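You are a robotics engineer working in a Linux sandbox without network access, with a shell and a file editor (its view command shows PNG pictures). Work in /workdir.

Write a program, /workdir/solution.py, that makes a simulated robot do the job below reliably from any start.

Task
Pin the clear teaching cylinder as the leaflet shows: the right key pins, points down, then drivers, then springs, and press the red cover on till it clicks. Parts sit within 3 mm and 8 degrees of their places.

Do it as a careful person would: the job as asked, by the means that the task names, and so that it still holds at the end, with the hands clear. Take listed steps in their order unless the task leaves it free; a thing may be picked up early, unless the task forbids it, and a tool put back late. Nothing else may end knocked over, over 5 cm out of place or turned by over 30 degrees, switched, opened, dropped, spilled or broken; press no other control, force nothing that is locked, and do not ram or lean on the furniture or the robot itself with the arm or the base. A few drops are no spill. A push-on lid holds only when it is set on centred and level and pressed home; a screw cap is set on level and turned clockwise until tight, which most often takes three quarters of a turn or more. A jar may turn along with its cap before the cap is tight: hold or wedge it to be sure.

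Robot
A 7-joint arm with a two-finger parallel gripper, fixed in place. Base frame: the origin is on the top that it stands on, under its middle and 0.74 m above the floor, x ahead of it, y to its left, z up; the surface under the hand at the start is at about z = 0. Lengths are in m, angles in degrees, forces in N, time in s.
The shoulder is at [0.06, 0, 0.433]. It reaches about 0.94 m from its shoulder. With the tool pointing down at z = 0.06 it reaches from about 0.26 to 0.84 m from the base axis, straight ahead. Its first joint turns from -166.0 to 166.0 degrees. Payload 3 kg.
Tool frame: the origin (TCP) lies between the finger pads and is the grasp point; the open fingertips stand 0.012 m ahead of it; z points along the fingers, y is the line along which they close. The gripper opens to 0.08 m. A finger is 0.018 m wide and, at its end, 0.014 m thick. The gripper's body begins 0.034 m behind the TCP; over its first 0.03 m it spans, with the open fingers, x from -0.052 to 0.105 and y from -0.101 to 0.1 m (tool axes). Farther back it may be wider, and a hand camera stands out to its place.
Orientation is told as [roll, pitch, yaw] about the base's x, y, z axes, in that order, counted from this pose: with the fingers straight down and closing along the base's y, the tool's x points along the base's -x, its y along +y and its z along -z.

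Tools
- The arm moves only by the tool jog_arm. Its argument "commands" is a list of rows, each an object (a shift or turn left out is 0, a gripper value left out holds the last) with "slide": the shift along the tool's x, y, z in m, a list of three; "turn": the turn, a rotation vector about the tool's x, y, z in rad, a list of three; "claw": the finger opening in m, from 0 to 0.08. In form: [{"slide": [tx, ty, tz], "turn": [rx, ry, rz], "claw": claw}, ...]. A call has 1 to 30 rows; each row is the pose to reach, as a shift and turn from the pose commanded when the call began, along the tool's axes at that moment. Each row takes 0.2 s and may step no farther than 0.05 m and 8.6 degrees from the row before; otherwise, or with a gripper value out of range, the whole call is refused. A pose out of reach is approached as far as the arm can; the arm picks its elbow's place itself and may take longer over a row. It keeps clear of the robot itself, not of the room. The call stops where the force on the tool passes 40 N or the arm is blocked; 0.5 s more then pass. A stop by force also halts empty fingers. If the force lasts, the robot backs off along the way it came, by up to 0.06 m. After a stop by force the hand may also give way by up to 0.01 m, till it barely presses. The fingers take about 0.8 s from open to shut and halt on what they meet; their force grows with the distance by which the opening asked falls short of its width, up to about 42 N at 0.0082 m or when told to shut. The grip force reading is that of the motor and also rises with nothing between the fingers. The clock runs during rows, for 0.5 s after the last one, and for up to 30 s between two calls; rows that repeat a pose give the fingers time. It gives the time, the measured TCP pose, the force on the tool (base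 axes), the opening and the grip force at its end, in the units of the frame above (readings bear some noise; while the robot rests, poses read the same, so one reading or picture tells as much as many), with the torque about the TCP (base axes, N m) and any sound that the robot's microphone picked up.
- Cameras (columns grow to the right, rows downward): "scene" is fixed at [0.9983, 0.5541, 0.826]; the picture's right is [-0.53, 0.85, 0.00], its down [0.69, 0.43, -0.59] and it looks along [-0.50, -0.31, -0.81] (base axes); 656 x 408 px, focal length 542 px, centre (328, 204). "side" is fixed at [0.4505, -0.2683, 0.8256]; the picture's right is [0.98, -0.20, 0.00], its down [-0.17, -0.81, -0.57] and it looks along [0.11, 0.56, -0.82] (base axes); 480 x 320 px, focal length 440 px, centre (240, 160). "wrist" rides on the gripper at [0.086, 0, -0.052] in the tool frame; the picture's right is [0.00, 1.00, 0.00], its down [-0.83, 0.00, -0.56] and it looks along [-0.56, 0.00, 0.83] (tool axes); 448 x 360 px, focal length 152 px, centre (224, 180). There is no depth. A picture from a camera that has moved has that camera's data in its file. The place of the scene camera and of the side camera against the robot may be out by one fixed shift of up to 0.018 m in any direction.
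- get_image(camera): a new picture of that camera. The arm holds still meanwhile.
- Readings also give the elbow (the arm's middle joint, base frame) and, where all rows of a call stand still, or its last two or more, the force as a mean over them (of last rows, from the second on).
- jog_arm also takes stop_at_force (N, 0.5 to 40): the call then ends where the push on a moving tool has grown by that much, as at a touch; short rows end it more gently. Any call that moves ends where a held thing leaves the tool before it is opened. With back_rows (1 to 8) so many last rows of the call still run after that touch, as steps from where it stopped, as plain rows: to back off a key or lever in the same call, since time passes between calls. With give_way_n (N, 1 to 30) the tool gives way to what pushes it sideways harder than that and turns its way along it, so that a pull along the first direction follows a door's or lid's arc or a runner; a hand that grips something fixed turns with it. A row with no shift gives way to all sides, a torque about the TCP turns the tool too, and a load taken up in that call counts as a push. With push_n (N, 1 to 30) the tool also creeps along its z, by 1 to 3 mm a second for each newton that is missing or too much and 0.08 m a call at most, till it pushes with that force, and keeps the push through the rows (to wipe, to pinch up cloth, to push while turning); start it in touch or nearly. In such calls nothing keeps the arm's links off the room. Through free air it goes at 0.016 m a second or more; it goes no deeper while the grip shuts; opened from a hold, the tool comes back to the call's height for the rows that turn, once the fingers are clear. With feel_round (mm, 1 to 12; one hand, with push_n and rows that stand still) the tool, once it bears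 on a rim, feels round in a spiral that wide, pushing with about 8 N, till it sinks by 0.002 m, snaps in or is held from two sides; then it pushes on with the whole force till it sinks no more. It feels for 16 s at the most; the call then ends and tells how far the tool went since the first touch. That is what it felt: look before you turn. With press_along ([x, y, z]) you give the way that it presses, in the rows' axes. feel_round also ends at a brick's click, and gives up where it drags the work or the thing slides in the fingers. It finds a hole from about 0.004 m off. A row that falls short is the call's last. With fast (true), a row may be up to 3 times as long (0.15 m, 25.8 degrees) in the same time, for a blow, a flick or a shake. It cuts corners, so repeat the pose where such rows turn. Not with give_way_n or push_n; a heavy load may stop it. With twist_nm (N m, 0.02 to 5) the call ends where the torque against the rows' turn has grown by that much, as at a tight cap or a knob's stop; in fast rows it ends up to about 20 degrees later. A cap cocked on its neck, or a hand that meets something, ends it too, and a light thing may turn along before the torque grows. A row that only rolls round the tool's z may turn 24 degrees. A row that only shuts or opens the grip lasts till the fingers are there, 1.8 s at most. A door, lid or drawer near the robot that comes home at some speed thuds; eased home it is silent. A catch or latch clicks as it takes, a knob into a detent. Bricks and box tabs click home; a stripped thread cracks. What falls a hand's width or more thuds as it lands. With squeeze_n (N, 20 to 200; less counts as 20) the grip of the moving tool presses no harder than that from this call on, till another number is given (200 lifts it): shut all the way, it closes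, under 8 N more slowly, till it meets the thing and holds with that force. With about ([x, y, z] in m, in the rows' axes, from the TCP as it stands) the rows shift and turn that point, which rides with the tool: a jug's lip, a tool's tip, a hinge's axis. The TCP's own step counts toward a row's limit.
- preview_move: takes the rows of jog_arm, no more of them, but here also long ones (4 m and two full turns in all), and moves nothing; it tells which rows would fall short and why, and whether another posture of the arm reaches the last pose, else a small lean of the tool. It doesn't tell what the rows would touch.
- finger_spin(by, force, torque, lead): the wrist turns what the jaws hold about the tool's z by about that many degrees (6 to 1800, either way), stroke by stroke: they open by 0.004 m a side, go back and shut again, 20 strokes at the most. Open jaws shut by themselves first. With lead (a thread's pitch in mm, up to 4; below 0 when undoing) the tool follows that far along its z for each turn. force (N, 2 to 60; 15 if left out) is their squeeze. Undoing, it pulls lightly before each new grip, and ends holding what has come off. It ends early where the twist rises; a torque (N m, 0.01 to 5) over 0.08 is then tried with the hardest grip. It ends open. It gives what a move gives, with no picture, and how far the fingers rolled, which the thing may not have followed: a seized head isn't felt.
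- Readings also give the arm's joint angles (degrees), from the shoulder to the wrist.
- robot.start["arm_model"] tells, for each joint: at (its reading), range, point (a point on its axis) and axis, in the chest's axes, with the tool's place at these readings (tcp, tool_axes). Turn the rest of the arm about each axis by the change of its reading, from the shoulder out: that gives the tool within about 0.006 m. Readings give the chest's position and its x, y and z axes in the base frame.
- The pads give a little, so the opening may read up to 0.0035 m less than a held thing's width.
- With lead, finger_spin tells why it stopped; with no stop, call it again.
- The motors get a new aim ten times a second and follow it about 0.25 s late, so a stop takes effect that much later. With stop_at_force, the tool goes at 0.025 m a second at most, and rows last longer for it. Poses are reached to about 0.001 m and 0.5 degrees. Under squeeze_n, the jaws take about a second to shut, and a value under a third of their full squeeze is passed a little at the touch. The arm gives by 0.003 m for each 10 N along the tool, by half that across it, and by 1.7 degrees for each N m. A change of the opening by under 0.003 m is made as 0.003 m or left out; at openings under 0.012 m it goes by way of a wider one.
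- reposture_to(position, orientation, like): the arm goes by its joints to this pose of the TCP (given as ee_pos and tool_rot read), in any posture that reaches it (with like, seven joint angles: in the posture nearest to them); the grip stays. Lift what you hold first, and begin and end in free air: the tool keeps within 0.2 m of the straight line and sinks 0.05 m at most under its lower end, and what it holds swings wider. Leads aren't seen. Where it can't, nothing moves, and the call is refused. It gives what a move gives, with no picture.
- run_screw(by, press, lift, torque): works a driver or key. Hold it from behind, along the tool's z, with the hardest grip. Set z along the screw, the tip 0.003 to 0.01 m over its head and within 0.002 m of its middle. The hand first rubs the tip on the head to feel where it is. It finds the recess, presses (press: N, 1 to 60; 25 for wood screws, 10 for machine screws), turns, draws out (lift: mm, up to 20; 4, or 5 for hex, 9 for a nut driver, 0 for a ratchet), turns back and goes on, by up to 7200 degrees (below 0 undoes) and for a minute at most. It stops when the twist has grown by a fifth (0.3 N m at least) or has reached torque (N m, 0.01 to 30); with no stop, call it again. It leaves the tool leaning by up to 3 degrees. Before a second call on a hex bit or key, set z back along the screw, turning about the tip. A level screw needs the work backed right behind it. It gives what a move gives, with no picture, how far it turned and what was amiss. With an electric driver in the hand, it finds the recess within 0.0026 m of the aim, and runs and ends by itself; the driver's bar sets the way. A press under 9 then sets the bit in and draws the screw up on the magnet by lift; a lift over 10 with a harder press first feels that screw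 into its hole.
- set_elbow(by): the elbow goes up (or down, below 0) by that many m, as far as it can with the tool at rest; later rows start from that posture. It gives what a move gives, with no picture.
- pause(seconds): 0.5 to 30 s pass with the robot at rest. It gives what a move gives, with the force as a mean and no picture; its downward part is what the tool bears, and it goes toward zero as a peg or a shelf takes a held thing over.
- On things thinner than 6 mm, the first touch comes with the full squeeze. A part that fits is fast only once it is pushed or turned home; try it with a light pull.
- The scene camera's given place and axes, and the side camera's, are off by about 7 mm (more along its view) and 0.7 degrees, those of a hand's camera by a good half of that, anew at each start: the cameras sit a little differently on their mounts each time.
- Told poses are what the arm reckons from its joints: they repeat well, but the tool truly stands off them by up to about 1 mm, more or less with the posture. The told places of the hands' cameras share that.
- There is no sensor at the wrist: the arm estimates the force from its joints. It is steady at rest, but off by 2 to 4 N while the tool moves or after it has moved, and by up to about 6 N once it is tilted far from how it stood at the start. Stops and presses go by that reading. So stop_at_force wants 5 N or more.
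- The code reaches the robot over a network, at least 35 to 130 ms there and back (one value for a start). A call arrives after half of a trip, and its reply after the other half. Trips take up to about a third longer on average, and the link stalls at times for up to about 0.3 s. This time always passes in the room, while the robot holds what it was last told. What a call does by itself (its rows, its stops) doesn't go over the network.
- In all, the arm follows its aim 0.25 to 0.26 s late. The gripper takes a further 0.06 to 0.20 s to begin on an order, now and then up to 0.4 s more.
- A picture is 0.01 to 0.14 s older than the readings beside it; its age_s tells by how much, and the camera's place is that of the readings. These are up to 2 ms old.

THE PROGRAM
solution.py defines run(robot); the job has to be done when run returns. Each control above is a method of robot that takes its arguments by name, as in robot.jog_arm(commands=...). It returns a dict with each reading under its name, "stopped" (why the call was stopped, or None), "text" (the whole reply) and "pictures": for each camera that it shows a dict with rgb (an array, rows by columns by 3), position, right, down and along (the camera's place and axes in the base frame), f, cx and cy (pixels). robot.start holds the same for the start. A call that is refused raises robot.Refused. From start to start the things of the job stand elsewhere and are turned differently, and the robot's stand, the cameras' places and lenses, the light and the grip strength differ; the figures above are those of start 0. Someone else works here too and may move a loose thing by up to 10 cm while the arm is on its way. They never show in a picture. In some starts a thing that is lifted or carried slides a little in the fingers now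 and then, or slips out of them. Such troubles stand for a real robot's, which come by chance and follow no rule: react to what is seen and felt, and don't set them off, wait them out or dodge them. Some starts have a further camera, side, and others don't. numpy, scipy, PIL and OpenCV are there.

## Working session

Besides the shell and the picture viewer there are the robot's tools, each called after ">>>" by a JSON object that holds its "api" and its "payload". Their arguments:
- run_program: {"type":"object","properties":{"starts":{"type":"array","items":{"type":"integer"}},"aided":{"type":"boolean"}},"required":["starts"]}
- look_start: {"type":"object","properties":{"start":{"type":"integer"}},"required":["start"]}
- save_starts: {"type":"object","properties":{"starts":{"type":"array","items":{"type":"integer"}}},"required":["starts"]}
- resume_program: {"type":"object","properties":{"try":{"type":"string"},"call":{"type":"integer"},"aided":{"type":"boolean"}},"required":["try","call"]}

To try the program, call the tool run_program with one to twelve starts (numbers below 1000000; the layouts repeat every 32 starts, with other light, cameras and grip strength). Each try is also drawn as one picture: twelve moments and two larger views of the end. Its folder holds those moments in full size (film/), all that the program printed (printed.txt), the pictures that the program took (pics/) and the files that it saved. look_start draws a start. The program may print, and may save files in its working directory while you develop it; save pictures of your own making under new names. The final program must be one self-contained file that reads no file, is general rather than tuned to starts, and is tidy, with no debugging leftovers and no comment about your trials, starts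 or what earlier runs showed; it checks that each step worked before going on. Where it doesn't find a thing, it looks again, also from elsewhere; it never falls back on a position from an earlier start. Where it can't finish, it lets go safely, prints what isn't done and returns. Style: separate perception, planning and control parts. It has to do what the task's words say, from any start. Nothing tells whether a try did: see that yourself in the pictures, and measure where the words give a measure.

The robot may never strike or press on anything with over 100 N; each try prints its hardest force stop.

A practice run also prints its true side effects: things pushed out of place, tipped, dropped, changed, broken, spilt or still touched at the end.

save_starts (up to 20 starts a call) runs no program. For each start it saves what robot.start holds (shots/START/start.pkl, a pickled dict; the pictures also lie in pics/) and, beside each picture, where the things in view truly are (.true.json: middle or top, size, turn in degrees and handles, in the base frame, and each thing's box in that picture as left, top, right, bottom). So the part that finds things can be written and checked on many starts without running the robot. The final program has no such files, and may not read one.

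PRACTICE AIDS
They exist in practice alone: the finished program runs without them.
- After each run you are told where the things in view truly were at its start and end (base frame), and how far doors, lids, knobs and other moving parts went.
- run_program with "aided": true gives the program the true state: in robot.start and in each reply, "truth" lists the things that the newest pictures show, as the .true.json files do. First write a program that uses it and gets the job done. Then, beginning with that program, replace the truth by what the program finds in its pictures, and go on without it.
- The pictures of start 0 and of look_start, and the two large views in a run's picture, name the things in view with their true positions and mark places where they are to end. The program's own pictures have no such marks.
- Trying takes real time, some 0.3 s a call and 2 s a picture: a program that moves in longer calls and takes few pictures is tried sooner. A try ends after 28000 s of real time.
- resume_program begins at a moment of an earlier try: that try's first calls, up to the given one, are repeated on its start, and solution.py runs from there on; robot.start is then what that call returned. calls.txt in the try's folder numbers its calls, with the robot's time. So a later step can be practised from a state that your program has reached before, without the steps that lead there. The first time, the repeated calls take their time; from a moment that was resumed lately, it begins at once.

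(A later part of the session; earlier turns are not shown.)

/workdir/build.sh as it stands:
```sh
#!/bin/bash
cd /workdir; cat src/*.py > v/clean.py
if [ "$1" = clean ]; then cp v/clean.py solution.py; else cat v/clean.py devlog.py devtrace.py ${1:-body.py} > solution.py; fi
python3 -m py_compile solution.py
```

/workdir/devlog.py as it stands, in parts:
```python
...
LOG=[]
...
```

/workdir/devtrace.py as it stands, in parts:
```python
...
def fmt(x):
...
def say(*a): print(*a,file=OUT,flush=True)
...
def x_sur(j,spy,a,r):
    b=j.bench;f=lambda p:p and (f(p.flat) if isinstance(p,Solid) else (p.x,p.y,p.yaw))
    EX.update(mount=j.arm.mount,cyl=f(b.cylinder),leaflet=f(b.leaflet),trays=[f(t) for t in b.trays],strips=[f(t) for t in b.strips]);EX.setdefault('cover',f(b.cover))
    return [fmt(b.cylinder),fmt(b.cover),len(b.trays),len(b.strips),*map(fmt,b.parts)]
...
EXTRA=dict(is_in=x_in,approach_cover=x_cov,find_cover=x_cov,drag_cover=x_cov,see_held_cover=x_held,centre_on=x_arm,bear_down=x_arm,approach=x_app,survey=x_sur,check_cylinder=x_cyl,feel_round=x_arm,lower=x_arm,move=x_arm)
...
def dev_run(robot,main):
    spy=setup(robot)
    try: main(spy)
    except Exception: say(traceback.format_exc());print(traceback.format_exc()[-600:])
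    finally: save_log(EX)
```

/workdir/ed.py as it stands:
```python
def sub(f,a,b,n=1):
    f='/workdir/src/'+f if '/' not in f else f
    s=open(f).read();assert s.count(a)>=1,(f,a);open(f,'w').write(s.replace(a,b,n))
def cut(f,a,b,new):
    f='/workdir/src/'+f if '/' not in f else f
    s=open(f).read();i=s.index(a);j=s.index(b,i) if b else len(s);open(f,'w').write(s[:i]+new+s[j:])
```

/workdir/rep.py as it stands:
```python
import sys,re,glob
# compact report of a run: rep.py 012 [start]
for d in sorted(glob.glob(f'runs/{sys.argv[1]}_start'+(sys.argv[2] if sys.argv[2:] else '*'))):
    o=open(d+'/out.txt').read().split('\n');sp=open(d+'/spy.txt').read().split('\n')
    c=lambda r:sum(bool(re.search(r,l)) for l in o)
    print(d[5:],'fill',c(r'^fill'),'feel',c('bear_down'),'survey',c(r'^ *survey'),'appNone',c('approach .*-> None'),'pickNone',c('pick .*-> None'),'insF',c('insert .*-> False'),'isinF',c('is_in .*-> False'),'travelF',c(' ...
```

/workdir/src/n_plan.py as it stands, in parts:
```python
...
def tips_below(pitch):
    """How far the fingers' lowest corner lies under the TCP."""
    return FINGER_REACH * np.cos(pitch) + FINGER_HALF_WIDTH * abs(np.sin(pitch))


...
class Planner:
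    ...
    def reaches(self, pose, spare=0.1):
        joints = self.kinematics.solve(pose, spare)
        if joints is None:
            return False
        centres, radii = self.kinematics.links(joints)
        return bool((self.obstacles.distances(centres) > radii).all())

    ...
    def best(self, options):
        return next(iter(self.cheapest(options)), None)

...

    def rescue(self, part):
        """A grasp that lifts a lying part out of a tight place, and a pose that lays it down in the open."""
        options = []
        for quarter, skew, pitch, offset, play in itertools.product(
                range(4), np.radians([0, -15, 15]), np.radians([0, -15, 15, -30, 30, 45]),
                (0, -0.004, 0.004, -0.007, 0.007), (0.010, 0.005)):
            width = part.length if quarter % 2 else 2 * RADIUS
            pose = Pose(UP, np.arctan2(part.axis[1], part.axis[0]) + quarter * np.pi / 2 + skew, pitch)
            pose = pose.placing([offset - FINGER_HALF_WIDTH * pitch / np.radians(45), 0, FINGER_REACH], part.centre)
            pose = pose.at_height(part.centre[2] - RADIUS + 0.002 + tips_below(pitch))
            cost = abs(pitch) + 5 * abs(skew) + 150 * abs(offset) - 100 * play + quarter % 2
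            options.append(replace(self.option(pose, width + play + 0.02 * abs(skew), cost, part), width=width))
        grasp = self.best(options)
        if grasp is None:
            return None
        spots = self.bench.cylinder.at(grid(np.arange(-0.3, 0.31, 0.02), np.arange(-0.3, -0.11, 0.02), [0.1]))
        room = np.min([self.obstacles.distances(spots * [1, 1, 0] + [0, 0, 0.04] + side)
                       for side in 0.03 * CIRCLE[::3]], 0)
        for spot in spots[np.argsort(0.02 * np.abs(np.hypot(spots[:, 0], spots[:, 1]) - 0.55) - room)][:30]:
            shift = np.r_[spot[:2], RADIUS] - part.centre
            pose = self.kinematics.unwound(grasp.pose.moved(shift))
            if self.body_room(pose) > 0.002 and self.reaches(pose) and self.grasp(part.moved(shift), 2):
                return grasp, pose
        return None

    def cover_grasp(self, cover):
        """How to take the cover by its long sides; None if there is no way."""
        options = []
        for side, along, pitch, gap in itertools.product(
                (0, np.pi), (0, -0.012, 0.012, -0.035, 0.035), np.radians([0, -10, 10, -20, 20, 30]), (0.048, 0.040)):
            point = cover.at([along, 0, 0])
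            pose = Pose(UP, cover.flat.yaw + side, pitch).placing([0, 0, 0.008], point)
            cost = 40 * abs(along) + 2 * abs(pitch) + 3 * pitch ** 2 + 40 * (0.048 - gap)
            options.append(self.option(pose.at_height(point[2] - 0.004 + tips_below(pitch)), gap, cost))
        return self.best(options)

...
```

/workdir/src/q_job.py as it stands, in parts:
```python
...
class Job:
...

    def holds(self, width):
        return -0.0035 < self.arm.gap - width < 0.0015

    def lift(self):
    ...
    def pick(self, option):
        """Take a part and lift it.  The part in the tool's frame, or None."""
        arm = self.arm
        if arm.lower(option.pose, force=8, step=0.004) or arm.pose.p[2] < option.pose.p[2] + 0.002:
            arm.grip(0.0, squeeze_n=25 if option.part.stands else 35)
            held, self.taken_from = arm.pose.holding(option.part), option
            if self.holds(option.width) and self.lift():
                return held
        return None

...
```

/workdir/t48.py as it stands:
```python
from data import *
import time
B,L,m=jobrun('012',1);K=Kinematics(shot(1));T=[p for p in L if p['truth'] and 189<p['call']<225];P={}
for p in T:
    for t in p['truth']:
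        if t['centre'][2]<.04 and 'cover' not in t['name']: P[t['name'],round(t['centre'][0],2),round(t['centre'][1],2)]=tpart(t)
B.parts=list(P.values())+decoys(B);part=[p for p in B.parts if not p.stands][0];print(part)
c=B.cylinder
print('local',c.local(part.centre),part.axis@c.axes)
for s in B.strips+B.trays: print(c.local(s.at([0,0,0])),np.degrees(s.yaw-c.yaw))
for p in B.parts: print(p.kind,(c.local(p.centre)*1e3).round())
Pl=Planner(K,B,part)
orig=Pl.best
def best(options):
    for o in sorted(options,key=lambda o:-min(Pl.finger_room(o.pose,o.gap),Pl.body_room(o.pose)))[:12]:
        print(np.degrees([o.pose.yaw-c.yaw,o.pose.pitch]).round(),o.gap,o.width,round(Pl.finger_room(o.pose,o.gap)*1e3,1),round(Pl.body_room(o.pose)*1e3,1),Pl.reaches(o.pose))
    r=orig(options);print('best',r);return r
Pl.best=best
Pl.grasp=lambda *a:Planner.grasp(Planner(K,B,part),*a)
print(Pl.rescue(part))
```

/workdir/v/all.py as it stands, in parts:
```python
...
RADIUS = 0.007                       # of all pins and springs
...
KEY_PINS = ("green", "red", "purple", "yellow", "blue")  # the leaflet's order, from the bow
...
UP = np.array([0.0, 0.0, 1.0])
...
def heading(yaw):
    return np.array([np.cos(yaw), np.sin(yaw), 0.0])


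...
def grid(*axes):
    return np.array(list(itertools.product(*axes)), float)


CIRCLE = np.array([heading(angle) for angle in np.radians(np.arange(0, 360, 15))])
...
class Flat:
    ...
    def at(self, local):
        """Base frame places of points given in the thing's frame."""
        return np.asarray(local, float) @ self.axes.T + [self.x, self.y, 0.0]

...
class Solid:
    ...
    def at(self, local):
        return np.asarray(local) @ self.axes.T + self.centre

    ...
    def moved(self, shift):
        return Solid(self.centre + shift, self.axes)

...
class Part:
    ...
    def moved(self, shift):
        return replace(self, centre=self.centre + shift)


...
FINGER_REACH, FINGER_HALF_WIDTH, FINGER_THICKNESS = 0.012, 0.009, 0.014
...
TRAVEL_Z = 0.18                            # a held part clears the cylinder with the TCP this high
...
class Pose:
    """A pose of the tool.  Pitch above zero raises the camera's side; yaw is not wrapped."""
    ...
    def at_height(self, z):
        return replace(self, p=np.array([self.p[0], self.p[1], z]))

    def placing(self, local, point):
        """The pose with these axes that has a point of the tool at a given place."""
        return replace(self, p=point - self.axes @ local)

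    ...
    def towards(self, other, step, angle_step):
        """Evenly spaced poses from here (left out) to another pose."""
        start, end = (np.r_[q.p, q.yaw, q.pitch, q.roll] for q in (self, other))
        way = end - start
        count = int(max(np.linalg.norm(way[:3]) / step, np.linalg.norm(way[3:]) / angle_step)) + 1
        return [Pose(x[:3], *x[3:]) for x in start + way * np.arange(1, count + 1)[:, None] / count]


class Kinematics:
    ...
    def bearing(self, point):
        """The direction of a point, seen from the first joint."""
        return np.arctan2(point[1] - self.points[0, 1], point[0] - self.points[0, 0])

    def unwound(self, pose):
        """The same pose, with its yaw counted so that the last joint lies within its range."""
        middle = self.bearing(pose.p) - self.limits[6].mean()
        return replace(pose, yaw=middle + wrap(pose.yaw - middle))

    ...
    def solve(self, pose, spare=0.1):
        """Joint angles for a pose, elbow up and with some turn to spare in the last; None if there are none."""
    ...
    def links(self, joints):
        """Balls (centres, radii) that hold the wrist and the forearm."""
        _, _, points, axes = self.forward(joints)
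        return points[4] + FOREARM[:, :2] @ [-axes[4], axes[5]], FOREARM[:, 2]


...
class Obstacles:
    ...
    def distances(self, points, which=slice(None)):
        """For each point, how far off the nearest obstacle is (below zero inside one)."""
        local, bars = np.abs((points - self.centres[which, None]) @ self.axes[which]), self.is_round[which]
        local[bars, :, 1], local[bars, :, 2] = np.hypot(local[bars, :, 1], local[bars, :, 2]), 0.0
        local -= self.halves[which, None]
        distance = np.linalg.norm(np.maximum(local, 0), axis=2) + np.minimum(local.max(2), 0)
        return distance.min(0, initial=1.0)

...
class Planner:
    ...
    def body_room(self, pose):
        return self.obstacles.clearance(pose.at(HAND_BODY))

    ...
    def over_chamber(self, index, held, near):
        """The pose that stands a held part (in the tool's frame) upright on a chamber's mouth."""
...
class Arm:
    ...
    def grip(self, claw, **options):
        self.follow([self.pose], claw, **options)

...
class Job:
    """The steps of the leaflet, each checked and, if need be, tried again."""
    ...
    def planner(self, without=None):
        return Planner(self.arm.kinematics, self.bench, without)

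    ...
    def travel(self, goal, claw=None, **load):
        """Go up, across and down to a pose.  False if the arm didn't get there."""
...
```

```bash
cd /workdir && cat >> t48.py <<'EOF'
print(c, np.degrees(K.limits).round(), np.degrees(K.bearing(part.centre)))
for yaw,pitch in ((156,30),(-24,-30),(171,30),(156,15),(156,45)):
    pose=K.unwound(Pose(part.centre+.007*UP,c.yaw+np.radians(yaw),np.radians(pitch)))
    j=K.solve(pose);print(np.degrees(pose.yaw),None if j is None else np.degrees(j).round(), Pl.body_room(pose), K.solve(pose,-.1) is None)
    if j is not None:
        ce,ra=K.links(j);print(Pl.obstacles.distances(ce)-ra)
EOF
python3 t48.py | tail -22
```

```text
[171.  30.] 0.032235987755982985 0.022 2.0 10.3 False
[171.  30.] 0.03723598775598299 0.022 2.0 10.3 False
[171.  30.] 0.032235987755982985 0.022 2.0 10.3 False
[-24. -30.] 0.032 0.022 2.0 4.6 False
[-24. -30.] 0.027 0.022 2.0 4.6 False
[-24. -30.] 0.032 0.022 2.0 4.3 False
[-24. -30.] 0.027 0.022 2.0 4.3 False
best None
None
Flat(x=np.float64(0.5639211573205755), y=np.float64(-0.21426489846254418), yaw=np.float64(-0.0035305460491116864)) [[-164.  164.]
 [ -99.   99.]
 [-164.  164.]
 [   6.  174.]
 [-164.  164.]
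 [ -33.  179.]
 [-209.  119.]] -32.27720717294038
155.79771461200932 None 0.007444863728670922 True
-24.202285387990678 None 0.001703193977868625 True
170.79771461200932 None 0.007444863728670922 True
155.79771461200932 [ -38.   48.    4.  146.    0.  -28. -192.] 0.0016869683862952706 False
[0.0796 0.1057 0.1037 0.1504 0.2019 0.2441 0.3019 0.2867]
155.79771461200932 None -0.002100505063388332 True
```

```bash
cd /workdir && cat ed.py && python3 - <<'EOF'
from ed import *
cut('n_plan.py','    def rescue(self, part):','    def cover_grasp(self, cover):','''    def any_grasps(self, part):
        """Ways to pinch a lying part from any side; it turns square to the fingers as they shut."""
        options = []
        for skew, pitch in itertools.product(np.radians(np.arange(0, 360, 7.5)),
                                             np.radians([0, -8, 8, -16, 16, -24, 24, -33, 33, 42, 50])):
            width = 2 * RADIUS * abs(np.cos(skew)) + part.length * abs(np.sin(skew))
            pose = Pose(UP, np.arctan2(part.axis[1], part.axis[0]) + skew, pitch)
            pose = pose.placing([-FINGER_HALF_WIDTH * np.sin(2 * pitch), 0, FINGER_REACH], part.centre)
            for offset, play, rise in itertools.product((0, -0.005, 0.005), (0.009, 0.004), (0.002, 0.004)):
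                height = part.centre[2] - RADIUS + rise + tips_below(pitch)
                cost = abs(pitch) + 2 * abs(np.sin(2 * skew)) + 150 * abs(offset) - 100 * play + 400 * rise + 40 * width
                option = self.option(pose.moved(offset * heading(pose.yaw)).at_height(height), width + play, cost, part)
                options.append(replace(option, width=width))
        return options

    def rescue(self, part):
        """A grasp that lifts a lying part out of a tight place, and a pose that lays it down in the open."""
        grasp = self.best(self.any_grasps(part))
        if grasp is None:
            return None
        spots = self.bench.cylinder.at(grid(np.arange(-0.3, 0.31, 0.02), np.arange(-0.3, -0.11, 0.02), [0.04]))
        room = np.min([self.obstacles.distances(spots + side) for side in 0.03 * CIRCLE[::3]], 0)
        for spot in spots[np.argsort(0.02 * np.abs(np.hypot(spots[:, 0], spots[:, 1]) - 0.55) - room)][:30]:
            shift = np.r_[spot[:2], RADIUS] - part.centre
            pose = self.kinematics.unwound(grasp.pose.moved(shift))
            if self.body_room(pose) > 0.002 and self.reaches(pose) and self.grasp(part.moved(shift), 2):
                return grasp, pose
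        return None

''')
sub('q_job.py','''    def holds(self, width):
        return -0.0035 < self.arm.gap - width < 0.0015
''','''    def holds(self, width, widest=0.0):
        return width - 0.0035 < self.arm.gap < max(width, widest) + 0.0015
''')
sub('q_job.py','self.holds(option.width) and','self.holds(2 * RADIUS, option.width) and')
EOF
time python3 t47.py
```

```text
def sub(f,a,b,n=1):
    f='/workdir/src/'+f if '/' not in f else f
    s=open(f).read();assert s.count(a)>=1,(f,a);open(f,'w').write(s.replace(a,b,n))
def cut(f,a,b,new):
    f='/workdir/src/'+f if '/' not in f else f
    s=open(f).read();i=s.index(a);j=s.index(b,i) if b else len(s);open(f,'w').write(s[:i]+new+s[j:])
Part(kind='driver', centre=array([ 0.413, -0.223,  0.007]), axis=array([0.4067, 0.9135, 0.    ]), score=1.0, yellowness=0.0)
(Option(pose=Pose(p=array([ 0.4142, -0.2234,  0.016 ]), yaw=np.float64(2.8536133270107285), pitch=np.float64(0.2792526803190927), roll=0.0), gap=np.float64(0.03263915364130455), cost=np.float64(4.762898067149797), part=Part(kind='driver', centre=array([ 0.413, -0.223,  0.007]), axis=array([0.4067, 0.9135, 0.    ]), score=1.0, yellowness=0.0), width=np.float64(0.023639153641304547)), Pose(p=array([ 0.2842, -0.4736,  0.016 ]), yaw=np.float64(-3.4295719801688582), pitch=np.float64(0.2792526803190927), roll=0.0)) 2.761106014251709
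Counter({'rescue': 53, 'direct': 44, 'none': 6}) [(1, [-6.0, 70.0, 7.0], -23), (13, [-125.0, 12.0, 7.0], -20), (13, [-71.0, 45.0, 17.0], -9), (16, [85.0, -16.0, 17.0], -107), (16, [13.0, 50.0, 17.0], -45), (21, [69.0, 35.0, 17.0], -5)]
real	2m8.203s
user	2m7.845s
sys	0m0.081s
```

```bash
cd /workdir && python3 - <<'EOF'
from ed import *
sub('n_plan.py',"grid(np.arange(-0.3, 0.31, 0.02), np.arange(-0.3, -0.11, 0.02), [0.04])","grid(np.arange(-0.24, 0.25, 0.02), np.arange(-0.28, -0.09, 0.02), [0.04])")
sub('n_plan.py',"np.argsort(0.02 * np.abs(np.hypot(spots[:, 0], spots[:, 1]) - 0.55) - room)][:30]","np.argsort(0.02 * np.linalg.norm(spots - part.centre, axis=1) - room)][:40]")
EOF
sed -n '184,190p' runs/012_start1/spy.txt | cut -c1-330; ls runs | tr '\n' ' '; grep -l -i "left the\|slid" runs/*/spy.txt
```

```text
184 jog fill/pick/lower/move 292.8 [0.3727, -0.2465, 0.0258] [-0.1, 0.0, -7.7] [-0.1, -0.8, 1.9] 0.0285 [-37.5, 39.8, 1.1, 145.7, 8.9, -5.6, -37.8] {'stop_at_force': 8}
185 jog fill/pick 293.9 [0.3728, -0.2465, 0.0258] [-0.1, 0.0, -7.7] [-0.2, -1.1, 1.9] 0.0133 [-37.5, 39.8, 1.1, 145.7, 8.9, -5.6, -37.8] {'squeeze_n': 25}
186 jog fill/pick/move 295.9 [0.3723, -0.2465, 0.18] [-0.1, 0.0, -7.6] [-1.6, -2.1, -2.0] 0.0133 [-29.6, 8.3, -7.8, 156.1, 3.7, 15.7, -33.2] 
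187 jog fill/insert/travel/move 297.0 [0.4283, -0.2391, 0.1796] [-0.3, 0.3, -29.3] [-0.6, -1.1, -0.4] 0.0 [-22.2, 12.8, -9.6, 148.4, 5.5, 19.4, -7.5]  heard: thud stopped in row 4: the held thing left the tool; the commanded pose is now the measured one
188 jog fill/let_go 298.1 [0.4282, -0.2388, 0.1797] [-0.2, 0.3, -29.1] [-1.2, -1.0, -0.9] 0.0281 [-22.3, 12.7, -9.5, 148.5, 5.6, 19.3, -7.7] 
189 jog fill/let_go/rise/move 299.1 [0.4282, -0.2388, 0.1796] [-0.2, 0.3, -29.1] [-1.3, -1.1, -1.0] 0.0281 [-22.3, 12.7, -9.5, 148.5, 5.6, 19.3, -7.7] 
190 jog fill/tour/travel/move 302.9 [0.8261, -0.0987, 0.1999] [0.1, 0.3, 76.0] [-1.3, -1.5, -1.4] 0.0796 [-15.1, 58.9, 12.8, 61.9, -12.9, 60.5, -78.0] 
003_start14 004_start0 005_start0 006_start0 007_start1 007_start10 007_start13 007_start14 008_start15 008_start16 008_start17 008_start20 008_start21 008_start38 008_start4 008_start8 009_start0 010_start0 011_start0 011_start16 011_start20 011_start21 012_start1 012_start10 013_start0 014_start1 014_start10 014_start21 014_start4 015_start1 015_start13 015_start17 runs/012_start1/spy.txt
```

```bash
cd /workdir && cat > body_d.py <<'EOF'
main=run
def run(robot):
    rng=np.random.default_rng(int(robot.start['pictures']['scene']['rgb'].sum())%100000)
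    todo={(k,i) for i,k in enumerate(KEY_PINS)}|{('driver',1),('driver',3),('spring',0),('spring',3)}
    orig=Job.insert
    def insert(self,held,index):
        step=self.steps[0]
        if step in todo:
            todo.discard(step);arm=self.arm
            mouth=self.planner().over_chamber(index,held,arm.pose)
            way=arm.pose.towards(mouth.at_height(TRAVEL_Z),0.01,0.1)
            p=way[int(rng.uniform(0,.85)*len(way))]
            self.travel(replace(p,pitch=p.pitch+.12));arm.grip(0.022);arm.grip(0.0)
            say('DROPPED',step,fmt(p));return False
        return orig(self,held,index)
    Job.insert=insert
    def x_sur2(j,spy,a,r):
        out=x_sur(j,spy,a,r)[:4]
        T={}
        for p in LOG[-8:]:
            for t in p['truth'] or []:
                if t['tilt']>15 and not any(np.linalg.norm(np.subtract(t['centre'],k))<.003 for k in T): T[tuple(t['centre'])]=t
        return out+[fmt(p) for p in j.bench.parts if not p.stands]+['TRUE']+[(t['name'][:8],t['centre'],t['yaw'],t['tilt']) for t in T.values()]
    EXTRA['survey']=x_sur2
    dev_run(robot,main)
EOF
./build.sh body_d.py
```

```text
(no output)
```

>>> {"api": "run_program", "payload": {"starts": [0,1], "aided": true}}

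```text
start 0: the program ran to its end; ended at 1930 s after 1099 calls; force stops 0; side effects: pin spring0 on the floor; pin spring3 on the floor; picture: runs/016_start0/film.png
truly, at the start (base frame, m): green key pin middle [0.558, 0.313, 0.018], turned 45.0 degrees; brass driver pin middle [0.33, 0.094, 0.015], turned 20.0 degrees; pin spring middle [0.684, 0.303, 0.012], turned 45.0 degrees; red key pin middle [0.496, 0.251, 0.015], turned 45.0 degrees; brass driver pin middle [0.316, 0.133, 0.015], turned 20.0 degrees; pin spring middle [0.637, 0.242, 0.012], turned 179.0 degrees; purple key pin middle [0.53, 0.118, 0.017], turned 90.0 degrees; brass driver pin middle [0.302, 0.173, 0.015], turned 20.0 degrees; pin spring middle [0.594, 0.425, 0.016], turned 42.0 degrees; yellow key pin middle [0.527, 0.282, 0.017], turned 45.0 degrees; brass driver pin middle [0.288, 0.212, 0.015], turned 20.0 degrees; pin spring middle [0.563, 0.393, 0.012], turned -92.0 degrees; blue key pin middle [0.562, 0.153, 0.016], turned -22.0 degrees; brass driver pin middle [0.273, 0.252, 0.015], turned 20.0 degrees; pin spring middle [0.485, 0.511, 0.012], turned -103.0 degrees; red spring cover middle [0.629, 0.53, 0.008], turned 116.0 degrees
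truly, at the end (base frame, m): green key pin middle [0.416, 0.324, 0.067], turned 175.0 degrees; brass driver pin middle [0.416, 0.324, 0.092], turned 102.0 degrees; pin spring middle [0.545, 0.166, -0.733], turned -168.0 degrees; red key pin middle [0.43, 0.339, 0.07], turned -12.0 degrees; brass driver pin middle [0.461, 0.368, 0.092], turned 108.0 degrees; pin spring middle [0.43, 0.338, 0.115], turned -157.0 degrees; purple key pin middle [0.445, 0.354, 0.064], turned -170.0 degrees; brass driver pin middle [0.43, 0.339, 0.092], turned 80.0 degrees; pin spring middle [0.445, 0.353, 0.115], turned 111.0 degrees; yellow key pin middle [0.46, 0.368, 0.069], turned 132.0 degrees; brass driver pin middle [0.445, 0.354, 0.092], turned 125.0 degrees; pin spring middle [0.817, -0.028, -0.733], turned -133.0 degrees; blue key pin middle [0.475, 0.383, 0.066], turned 52.0 degrees; brass driver pin middle [0.475, 0.383, 0.092], turned 124.0 degrees; pin spring middle [0.416, 0.324, 0.115], turned -6.0 degrees; red spring cover middle [0.629, 0.53, 0.008], turned 116.0 degrees
Stopped: no spring could be put into chamber 4. Not done: spring in chamber 4, spring in chamber 5, the cover.

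start 1: the program ran to its end; ended at 413 s after 246 calls; force stops 0; side effects: none; picture: runs/016_start1/film.png
truly, at the start (base frame, m): green key pin middle [0.616, -0.323, 0.018], turned 0.0 degrees; brass driver pin middle [0.338, -0.368, 0.015], turned -16.0 degrees; pin spring middle [0.613, -0.441, 0.012], turned 24.0 degrees; red key pin middle [0.528, -0.323, 0.015], turned 0.0 degrees; brass driver pin middle [0.349, -0.327, 0.015], turned -16.0 degrees; pin spring middle [0.723, -0.386, 0.016], turned 1.0 degrees; purple key pin middle [0.567, -0.438, 0.017], turned -107.0 degrees; brass driver pin middle [0.361, -0.287, 0.015], turned -16.0 degrees; pin spring middle [0.722, -0.344, 0.016], turned 1.0 degrees; yellow key pin middle [0.572, -0.323, 0.017], turned 0.0 degrees; brass driver pin middle [0.372, -0.246, 0.015], turned -16.0 degrees; pin spring middle [0.721, -0.302, 0.016], turned 1.0 degrees; blue key pin middle [0.454, -0.414, 0.016], turned 135.0 degrees; brass driver pin middle [0.383, -0.206, 0.015], turned -16.0 degrees; pin spring middle [0.734, -0.161, 0.012], turned -85.0 degrees; red spring cover middle [0.847, -0.27, 0.008], turned 158.0 degrees
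truly, at the end (base frame, m): green key pin middle [0.601, -0.277, 0.007], turned 90.0 degrees; brass driver pin middle [0.338, -0.368, 0.015], turned -16.0 degrees; pin spring middle [0.613, -0.441, 0.012], turned 24.0 degrees; red key pin middle [0.528, -0.323, 0.015], turned 0.0 degrees; brass driver pin middle [0.349, -0.327, 0.015], turned -16.0 degrees; pin spring middle [0.723, -0.386, 0.016], turned 1.0 degrees; purple key pin middle [0.567, -0.438, 0.017], turned -107.0 degrees; brass driver pin middle [0.361, -0.287, 0.015], turned -16.0 degrees; pin spring middle [0.722, -0.344, 0.016], turned 1.0 degrees; yellow key pin middle [0.571, -0.326, 0.017], turned 2.0 degrees; pin spring middle [0.721, -0.302, 0.016], turned 1.0 degrees; blue key pin middle [0.454, -0.414, 0.016], turned 135.0 degrees; pin spring middle [0.734, -0.161, 0.012], turned -85.0 degrees; red spring cover middle [0.847, -0.27, 0.008], turned 158.0 degrees; spring rack middle [0.722, -0.344, 0.006], turned 1.0 degrees; pink key pin middle [0.594, -0.373, 0.023], turned 0.0 degrees
Stopped: no green could be put into chamber 1. Not done: green in chamber 1, red in chamber 2, purple in chamber 3, yellow in chamber 4, blue in chamber 5, driver in chamber 1, driver in chamber 2, driver in chamber 3, driver in chamber 4, driver in chamber 5, spring in chamber 1, spring in chamber 2, spring in chamber 3, spring in chamber 4, spring in chamber 5, the cover.
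```

```bash
cd /workdir && python3 rep.py 016; grep -E "DROPPED|survey|^fill|free_up|is_in" runs/016_start0/out.txt | cut -c1-420 | head -70
```

```text
016_start0 fill 13 feel 17 survey 27 appNone 11 pickNone 0 insF 11 isinF 2 travelF 0 moveF 0 elbow 19 heard [('84', 'thud'), ('160', 'thud'), ('445', 'thud'), ('507', 'thud'), ('635', 'thud'), ('844', 'thud'), ('845', 'thud'), ('929', 'thud'), ('930', 'thud')] hard [] left [] []
016_start1 fill 0 feel 0 survey 13 appNone 0 pickNone 0 insF 1 isinF 0 travelF 0 moveF 0 elbow 4 heard [('43', 'thud')] hard [] left [] []
 survey #29-29 [12] -> None F(445.4 353.6 45.0) S(625.9 527.2 8.0|0.0 0.0 120.3) 1 2 TRUE
DROPPED ('green', 0) P(453.0 321.4 179.9|135 0 0)
 survey #56-56 [7] -> None F(445.4 353.6 45.0) S(628.3 528.7 8.0|0.0 0.0 116.2) 1 2 green_132(545.9 252.3 17.0 0.49) TRUE ('green ke', [0.546, 0.251, 0.018], -134.0, 90)
 is_in #73-74 green 0 -> True 0.60
fill #29-74 green 0 -> None
DROPPED ('red', 1) P(476.7 275.1 180.1|135 0 0)
 survey #104-104 [8] -> None F(445.4 353.6 45.0) S(623.7 526.8 8.0|0.0 0.0 116.1) 1 2 TRUE ('red key ', [0.477, 0.276, 0.01], 41.0, 39)
 is_in #125-129 red 1 -> False 0.00
 survey #148-148 [8] -> None F(445.6 353.1 44.9) S(629.2 528.8 8.0|0.0 0.0 115.7) 1 2 TRUE ('red key ', [0.431, 0.338, 0.134], 47.0, 82)
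fill #74-148 red 1 -> None
DROPPED ('purple', 2) P(471.0 281.4 179.9|107 0 -0)
 survey #179-179 [8] -> None F(445.6 353.1 44.9) S(627.7 529.5 8.0|0.0 0.0 114.7) 1 2 purple_87(498.2 304.6 7.0 0.58) TRUE ('red key ', [0.431, 0.338, 0.134], 47.0, 82) ('purple k', [0.498, 0.304, 0.007], -2.0, 90)
 free_up #179-191 purple -> None
 survey #205-205 [7] -> None F(445.6 353.1 44.9) S(628.6 528.6 8.0|0.0 0.0 116.0) 1 2 TRUE ('red key ', [0.431, 0.338, 0.134], 47.0, 82) ('purple k', [0.498, 0.304, 0.007], -2.0, 90) ('purple k', [0.404, 0.141, 0.007], 43.0, 90)
 free_up #205-205 purple -> None
 survey #222-222 [8] -> None F(445.6 353.1 44.9) S(622.6 526.7 8.0|0.0 0.0 115.1) 1 2 purple_132(404.6 141.1 7.0 0.65) TRUE ('red key ', [0.431, 0.338, 0.134], 47.0, 82) ('purple k', [0.404, 0.141, 0.007], 43.0, 90)
 survey #277-277 [8] -> None F(445.6 353.1 44.9) S(629.1 528.8 8.0|0.0 0.0 115.7) 1 2 purple_-48(401.5 144.2 7.0 0.64) TRUE ('red key ', [0.432, 0.337, 0.133], 64.0, 59) ('purple k', [0.404, 0.142, 0.007], 42.0, 90)
 free_up #284-284 purple -> None
 survey #302-302 [8] -> None F(445.6 353.1 44.9) S(628.4 529.9 8.0|0.0 0.0 114.0) 1 2 purple_132(343.5 207.8 7.0 0.65) TRUE ('red key ', [0.432, 0.337, 0.133], 64.0, 59) ('purple k', [0.344, 0.208, 0.007], 42.0, 90)
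 free_up #302-317 purple -> None
 survey #332-332 [7] -> None F(445.6 353.1 44.9) S(628.5 528.5 8.0|0.0 0.0 116.2) 1 2 TRUE ('red key ', [0.432, 0.337, 0.133], 64.0, 59) ('purple k', [0.344, 0.208, 0.007], 42.0, 90) ('purple k', [0.402, 0.139, 0.007], 42.0, 90)
 free_up #332-332 purple -> None
 survey #350-350 [8] -> None F(445.6 353.1 44.9) S(630.0 530.5 8.0|0.0 0.0 115.3) 1 2 purple_132(402.5 139.5 7.0 0.67) TRUE ('red key ', [0.432, 0.337, 0.133], 64.0, 59) ('purple k', [0.402, 0.139, 0.007], 42.0, 90)
 survey #404-404 [8] -> None F(445.6 353.1 44.9) S(629.0 528.9 8.0|0.0 0.0 115.6) 1 2 purple_-48(400.7 141.0 7.0 0.64) TRUE ('red key ', [0.434, 0.337, 0.133], 18.0, 57) ('purple k', [0.402, 0.139, 0.007], 42.0, 90)
 is_in #434-435 purple 2 -> True 0.39
fill #148-435 purple 2 -> None
DROPPED ('yellow', 3) P(509.2 304.6 180.4|130 -0 0)
 survey #464-464 [8] -> None F(445.6 353.1 44.9) S(627.9 529.6 8.0|0.0 0.0 114.9) 1 2 TRUE ('purple k', [0.445, 0.354, 0.064], -170.0, 180) ('yellow k', [0.564, 0.246, 0.024], 43.0, 180)
 is_in #494-495 yellow 3 -> True 0.79
fill #435-495 yellow 3 -> None
DROPPED ('blue', 4) P(517.0 272.3 180.0|92 -0 -0)
 survey #524-524 [7] -> None F(445.5 352.8 44.9) S(628.6 528.4 8.0|0.0 0.0 116.2) 1 2 blue_152(528.0 275.2 17.0 0.54) TRUE ('purple k', [0.445, 0.354, 0.064], -170.0, 180) ('yellow k', [0.46, 0.368, 0.069], 132.0, 180) ('blue key', [0.529, 0.275, 0.018], 64.0, 90)
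 free_up #524-537 blue -> None
 survey #555-555 [8] -> None F(445.5 352.8 44.9) S(629.7 530.0 8.0|0.0 0.0 115.1) 1 2 blue_152(489.6 139.5 7.0 0.71) TRUE ('purple k', [0.445, 0.354, 0.064], -170.0, 180) ('yellow k', [0.46, 0.368, 0.069], 132.0, 180) ('blue key', [0.489, 0.14, 0.007], 62.0, 90)
 free_up #555-570 blue -> None
 survey #586-586 [8] -> None F(445.5 352.8 44.9) S(629.3 528.6 8.0|0.0 0.0 115.6) 1 2 blue_152(460.7 113.2 7.0 0.72) TRUE ('purple k', [0.445, 0.354, 0.064], -170.0, 180) ('yellow k', [0.46, 0.368, 0.069], 132.0, 180) ('blue key', [0.46, 0.113, 0.007], 61.0, 90)
 is_in #604-605 blue 4 -> True 0.76
fill #495-605 blue 4 -> None
 is_in #622-623 driver 0 -> True 0.56
fill #605-623 driver 0 -> None
DROPPED ('driver', 1) P(334.2 284.8 180.1|140 0 0)
 survey #656-656 [8] -> None F(445.1 353.3 45.0) S(628.0 529.5 8.0|0.0 0.0 114.7) 1 2 driver_161(289.6 332.2 7.0 0.59) TRUE ('purple k', [0.445, 0.354, 0.064], -170.0, 180) ('yellow k', [0.46, 0.368, 0.069], 132.0, 180) ('brass dr', [0.29, 0.331, 0.007], -108.0, 90)
 is_in #656-660 driver 1 -> False 0.00
 is_in #677-678 driver 1 -> True 0.57
fill #623-678 driver 1 -> None
 is_in #694-695 driver 2 -> True 0.53
fill #678-695 driver 2 -> None
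 free_up #695-711 driver -> None
 survey #727-727 [7] -> None F(445.4 353.0 45.0) S(628.6 528.4 8.0|0.0 0.0 116.3) 1 2 driver_170(400.9 169.1 7.0 0.58) TRUE ('purple k', [0.445, 0.354, 0.064], -170.0, 180) ('yellow k', [0.46, 0.368, 0.069], 132.0, 180) ('brass dr', [0.29, 0.331, 0.007], -108.0, 90) ('brass dr', [0.402, 0.169, 0.007], -101.0, 90)
DROPPED ('driver', 3) P(452.0 308.8 180.1|96 -29 -0)
 survey #762-762 [8] -> None F(445.4 353.0 45.0) S(629.7 530.2 8.0|0.0 0.0 115.2) 1 2 driver_155(459.6 257.5 7.0 0.55) TRUE ('purple k', [0.445, 0.354, 0.064], -170.0, 180) ('yellow k', [0.46, 0.368, 0.069], 132.0, 180) ('brass dr', [0.459, 0.257, 0.007], -114.0, 90)
 is_in #778-779 driver 3 -> True 0.43
fill #695-779 driver 3 -> None
 free_up #779-792 driver -> None
 survey #811-811 [8] -> None F(445.5 353.0 45.1) S(629.2 528.8 8.0|0.0 0.0 115.5) 1 2 driver_140(404.2 169.4 7.0 0.60) TRUE ('purple k', [0.445, 0.354, 0.064], -170.0, 180) ('yellow k', [0.46, 0.368, 0.069], 132.0, 180) ('brass dr', [0.404, 0.169, 0.007], -131.0, 90)
 is_in #830-831 driver 4 -> True 0.68
fill #779-831 driver 4 -> None
DROPPED ('spring', 0) P(664.1 303.3 179.7|59 0 -0)
 survey #865-865 [8] -> None F(445.5 353.0 45.1) S(627.9 529.3 8.0|0.0 0.0 115.0) 1 2 TRUE ('pin spri', [0.545, 0.166, -0.733], -168.0, 90) ('purple k', [0.445, 0.354, 0.064], -170.0, 180) ('yellow k', [0.461, 0.368, 0.069], 132.0, 180) ('brass dr', [0.475, 0.383, 0.092], 124.0, 180)
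 is_in #881-882 spring 0 -> True 0.96
fill #831-882 spring 0 -> None
 is_in #898-899 spring 1 -> True 0.98
fill #882-899 spring 1 -> None
 is_in #916-917 spring 2 -> True 0.98
fill #899-917 spring 2 -> None
DROPPED ('spring', 3) P(487.1 375.3 180.1|113 15 -0)
 survey #946-946 [7] -> None F(445.5 352.7 45.0) S(628.8 528.4 8.0|0.0 0.0 116.1) 1 2 spring_100(531.8 181.2 7.0 0.37) TRUE ('pin spri', [0.545, 0.166, -0.733], -168.0, 90) ('purple k', [0.445, 0.354, 0.064], -170.0, 180) ('yellow k', [0.46, 0.368, 0.069], 132.0, 180) ('brass dr', [0.475, 0.383, 0.092], 124.0, 180) ('pin spri', [0.817, -0.028, -0.733], -133.0, 90)
 free_up #953-962 spring -> None
 survey #979-979 [8] -> None F(445.5 352.7 45.0) S(629.4 530.0 8.0|0.0 0.0 115.5) 1 2 TRUE ('pin spri', [0.545, 0.166, -0.733], -168.0, 90) ('purple k', [0.445, 0.354, 0.064], -170.0, 180) ('yellow k', [0.46, 0.368, 0.069], 132.0, 180) ('pin spri', [0.817, -0.028, -0.733], -133.0, 90) ('brass dr', [0.475, 0.383, 0.092], 124.0, 180)
 free_up #994-994 spring -> None
```

```bash
cd /workdir && cut -c1-330 runs/016_start1/out.txt | head -40
```

```text
  circle_cylinder #1-12 F(564.5 -232.1 0.0) [] -> [4]
 find_cylinder #0-12 -> [4]
 tour #12-30 -> [8]
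 survey #30-30 [12] -> None F(565.1 -214.8 0.0) S(847.0 -270.2 8.0|0.0 0.0 158.4) 1 2 TRUE
prepare #0-30 -> None
 approach #30-38 opt[green(615.9 -323.5 18.0 0.47) P(615.9 -323.5 30.0|90 0 0) g28] green(615.9 -323.5 18.0 0.47) -> opt[green(616.4 -322.7 18.0 0.55) P(616.4 -322.7 30.0|90 0 0) g28] err [-0.3 -0.4 -0. ] green 
 pick #38-41 opt[green(616.4 -322.7 18.0 0.55) P(616.4 -322.7 30.0|90 0 0) g28] -> green_-101(0.1 0.4 12.5 0.55)
DROPPED ('green', 0) P(573.4 -272.0 179.6|90 -0 -0)
 insert #41-44 green_-101(0.1 0.4 12.5 0.55) 0 -> False
 let_go #44-46 -> None
 tour #46-62 -> [8]
 survey #62-62 [8] -> None F(565.1 -214.8 0.0) S(846.9 -271.1 8.0|0.0 0.0 158.3) 1 2 green_0(601.1 -276.3 7.0 0.64) driver_58(570.5 -326.4 17.0 0.45) TRUE ('green ke', [0.601, -0.277, 0.007], 90.0, 90) ('yellow k', [0.571, -0.326, 0.017], 2.0, 45)
 all_on_table #62-62 green -> True
 choose #62-62 green 0 -> None
 free_up #62-62 green -> None
 tour #62-79 -> [8]
 survey #79-79 [8] -> None F(565.1 -214.8 0.0) S(844.0 -268.9 8.0|0.0 0.0 158.4) 1 2 green_0(601.3 -277.1 7.0 0.63) driver_75(571.0 -327.0 17.0 0.52) TRUE ('green ke', [0.601, -0.277, 0.007], 90.0, 90) ('yellow k', [0.571, -0.326, 0.017], 2.0, 45)
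 choose #79-79 green 0 -> None
 free_up #79-79 green -> None
 tour #79-96 -> [8]
 survey #96-96 [8] -> None F(565.1 -214.8 0.0) S(846.9 -270.3 8.0|0.0 0.0 158.6) 1 2 green_0(601.2 -276.5 7.0 0.61) driver_119(573.5 -326.5 17.0 0.42) TRUE ('green ke', [0.601, -0.277, 0.007], 90.0, 90) ('yellow k', [0.571, -0.326, 0.017], 2.0, 45)
 choose #96-96 green 0 -> None
 free_up #96-96 green -> None
 tour #96-112 -> [8]
 survey #112-112 [8] -> None F(565.1 -214.8 0.0) S(845.9 -269.3 8.0|0.0 0.0 158.4) 1 2 green_0(601.4 -276.5 7.0 0.63) driver_99(572.7 -326.7 17.0 0.51) TRUE ('green ke', [0.601, -0.277, 0.007], 90.0, 90) ('yellow k', [0.571, -0.326, 0.017], 2.0, 45)
 choose #112-112 green 0 -> None
 free_up #112-112 green -> None
 tour #112-128 -> [8]
 survey #128-128 [8] -> None F(565.1 -214.8 0.0) S(847.0 -271.0 8.0|0.0 0.0 158.3) 1 2 green_0(600.8 -276.3 7.0 0.64) driver_102(573.2 -327.1 17.0 0.44) spring_100(509.8 -390.4 7.0 0.42) TRUE ('green ke', [0.601, -0.277, 0.007], 90.0, 90) ('yellow k', [0.571, -0.326, 0.017], 2.0, 45)
 choose #128-128 green 0 -> None
 free_up #128-128 green -> None
 tour #128-145 -> [8]
 survey #145-145 [8] -> None F(565.1 -214.8 0.0) S(841.9 -268.2 8.0|0.0 0.0 158.4) 1 2 green_0(601.3 -276.8 7.0 0.63) driver_75(571.3 -326.9 17.0 0.52) TRUE ('green ke', [0.601, -0.277, 0.007], 90.0, 90) ('yellow k', [0.571, -0.326, 0.017], 2.0, 45)
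 choose #145-145 green 0 -> None
 free_up #145-145 green -> None
 tour #145-162 -> [8]
 survey #162-162 [8] -> None F(565.1 -214.8 0.0) S(847.1 -270.8 8.0|0.0 0.0 158.2) 1 2 green_0(601.4 -276.7 7.0 0.62) driver_122(573.3 -326.6 17.0 0.44) TRUE ('green ke', [0.601, -0.277, 0.007], 90.0, 90) ('yellow k', [0.571, -0.326, 0.017], 2.0, 45)
 choose #162-162 green 0 -> None
 free_up #162-162 green -> None
 tour #162-178 -> [8]
```

```bash
cd /workdir && ./build.sh
```

```text
(no output)
```

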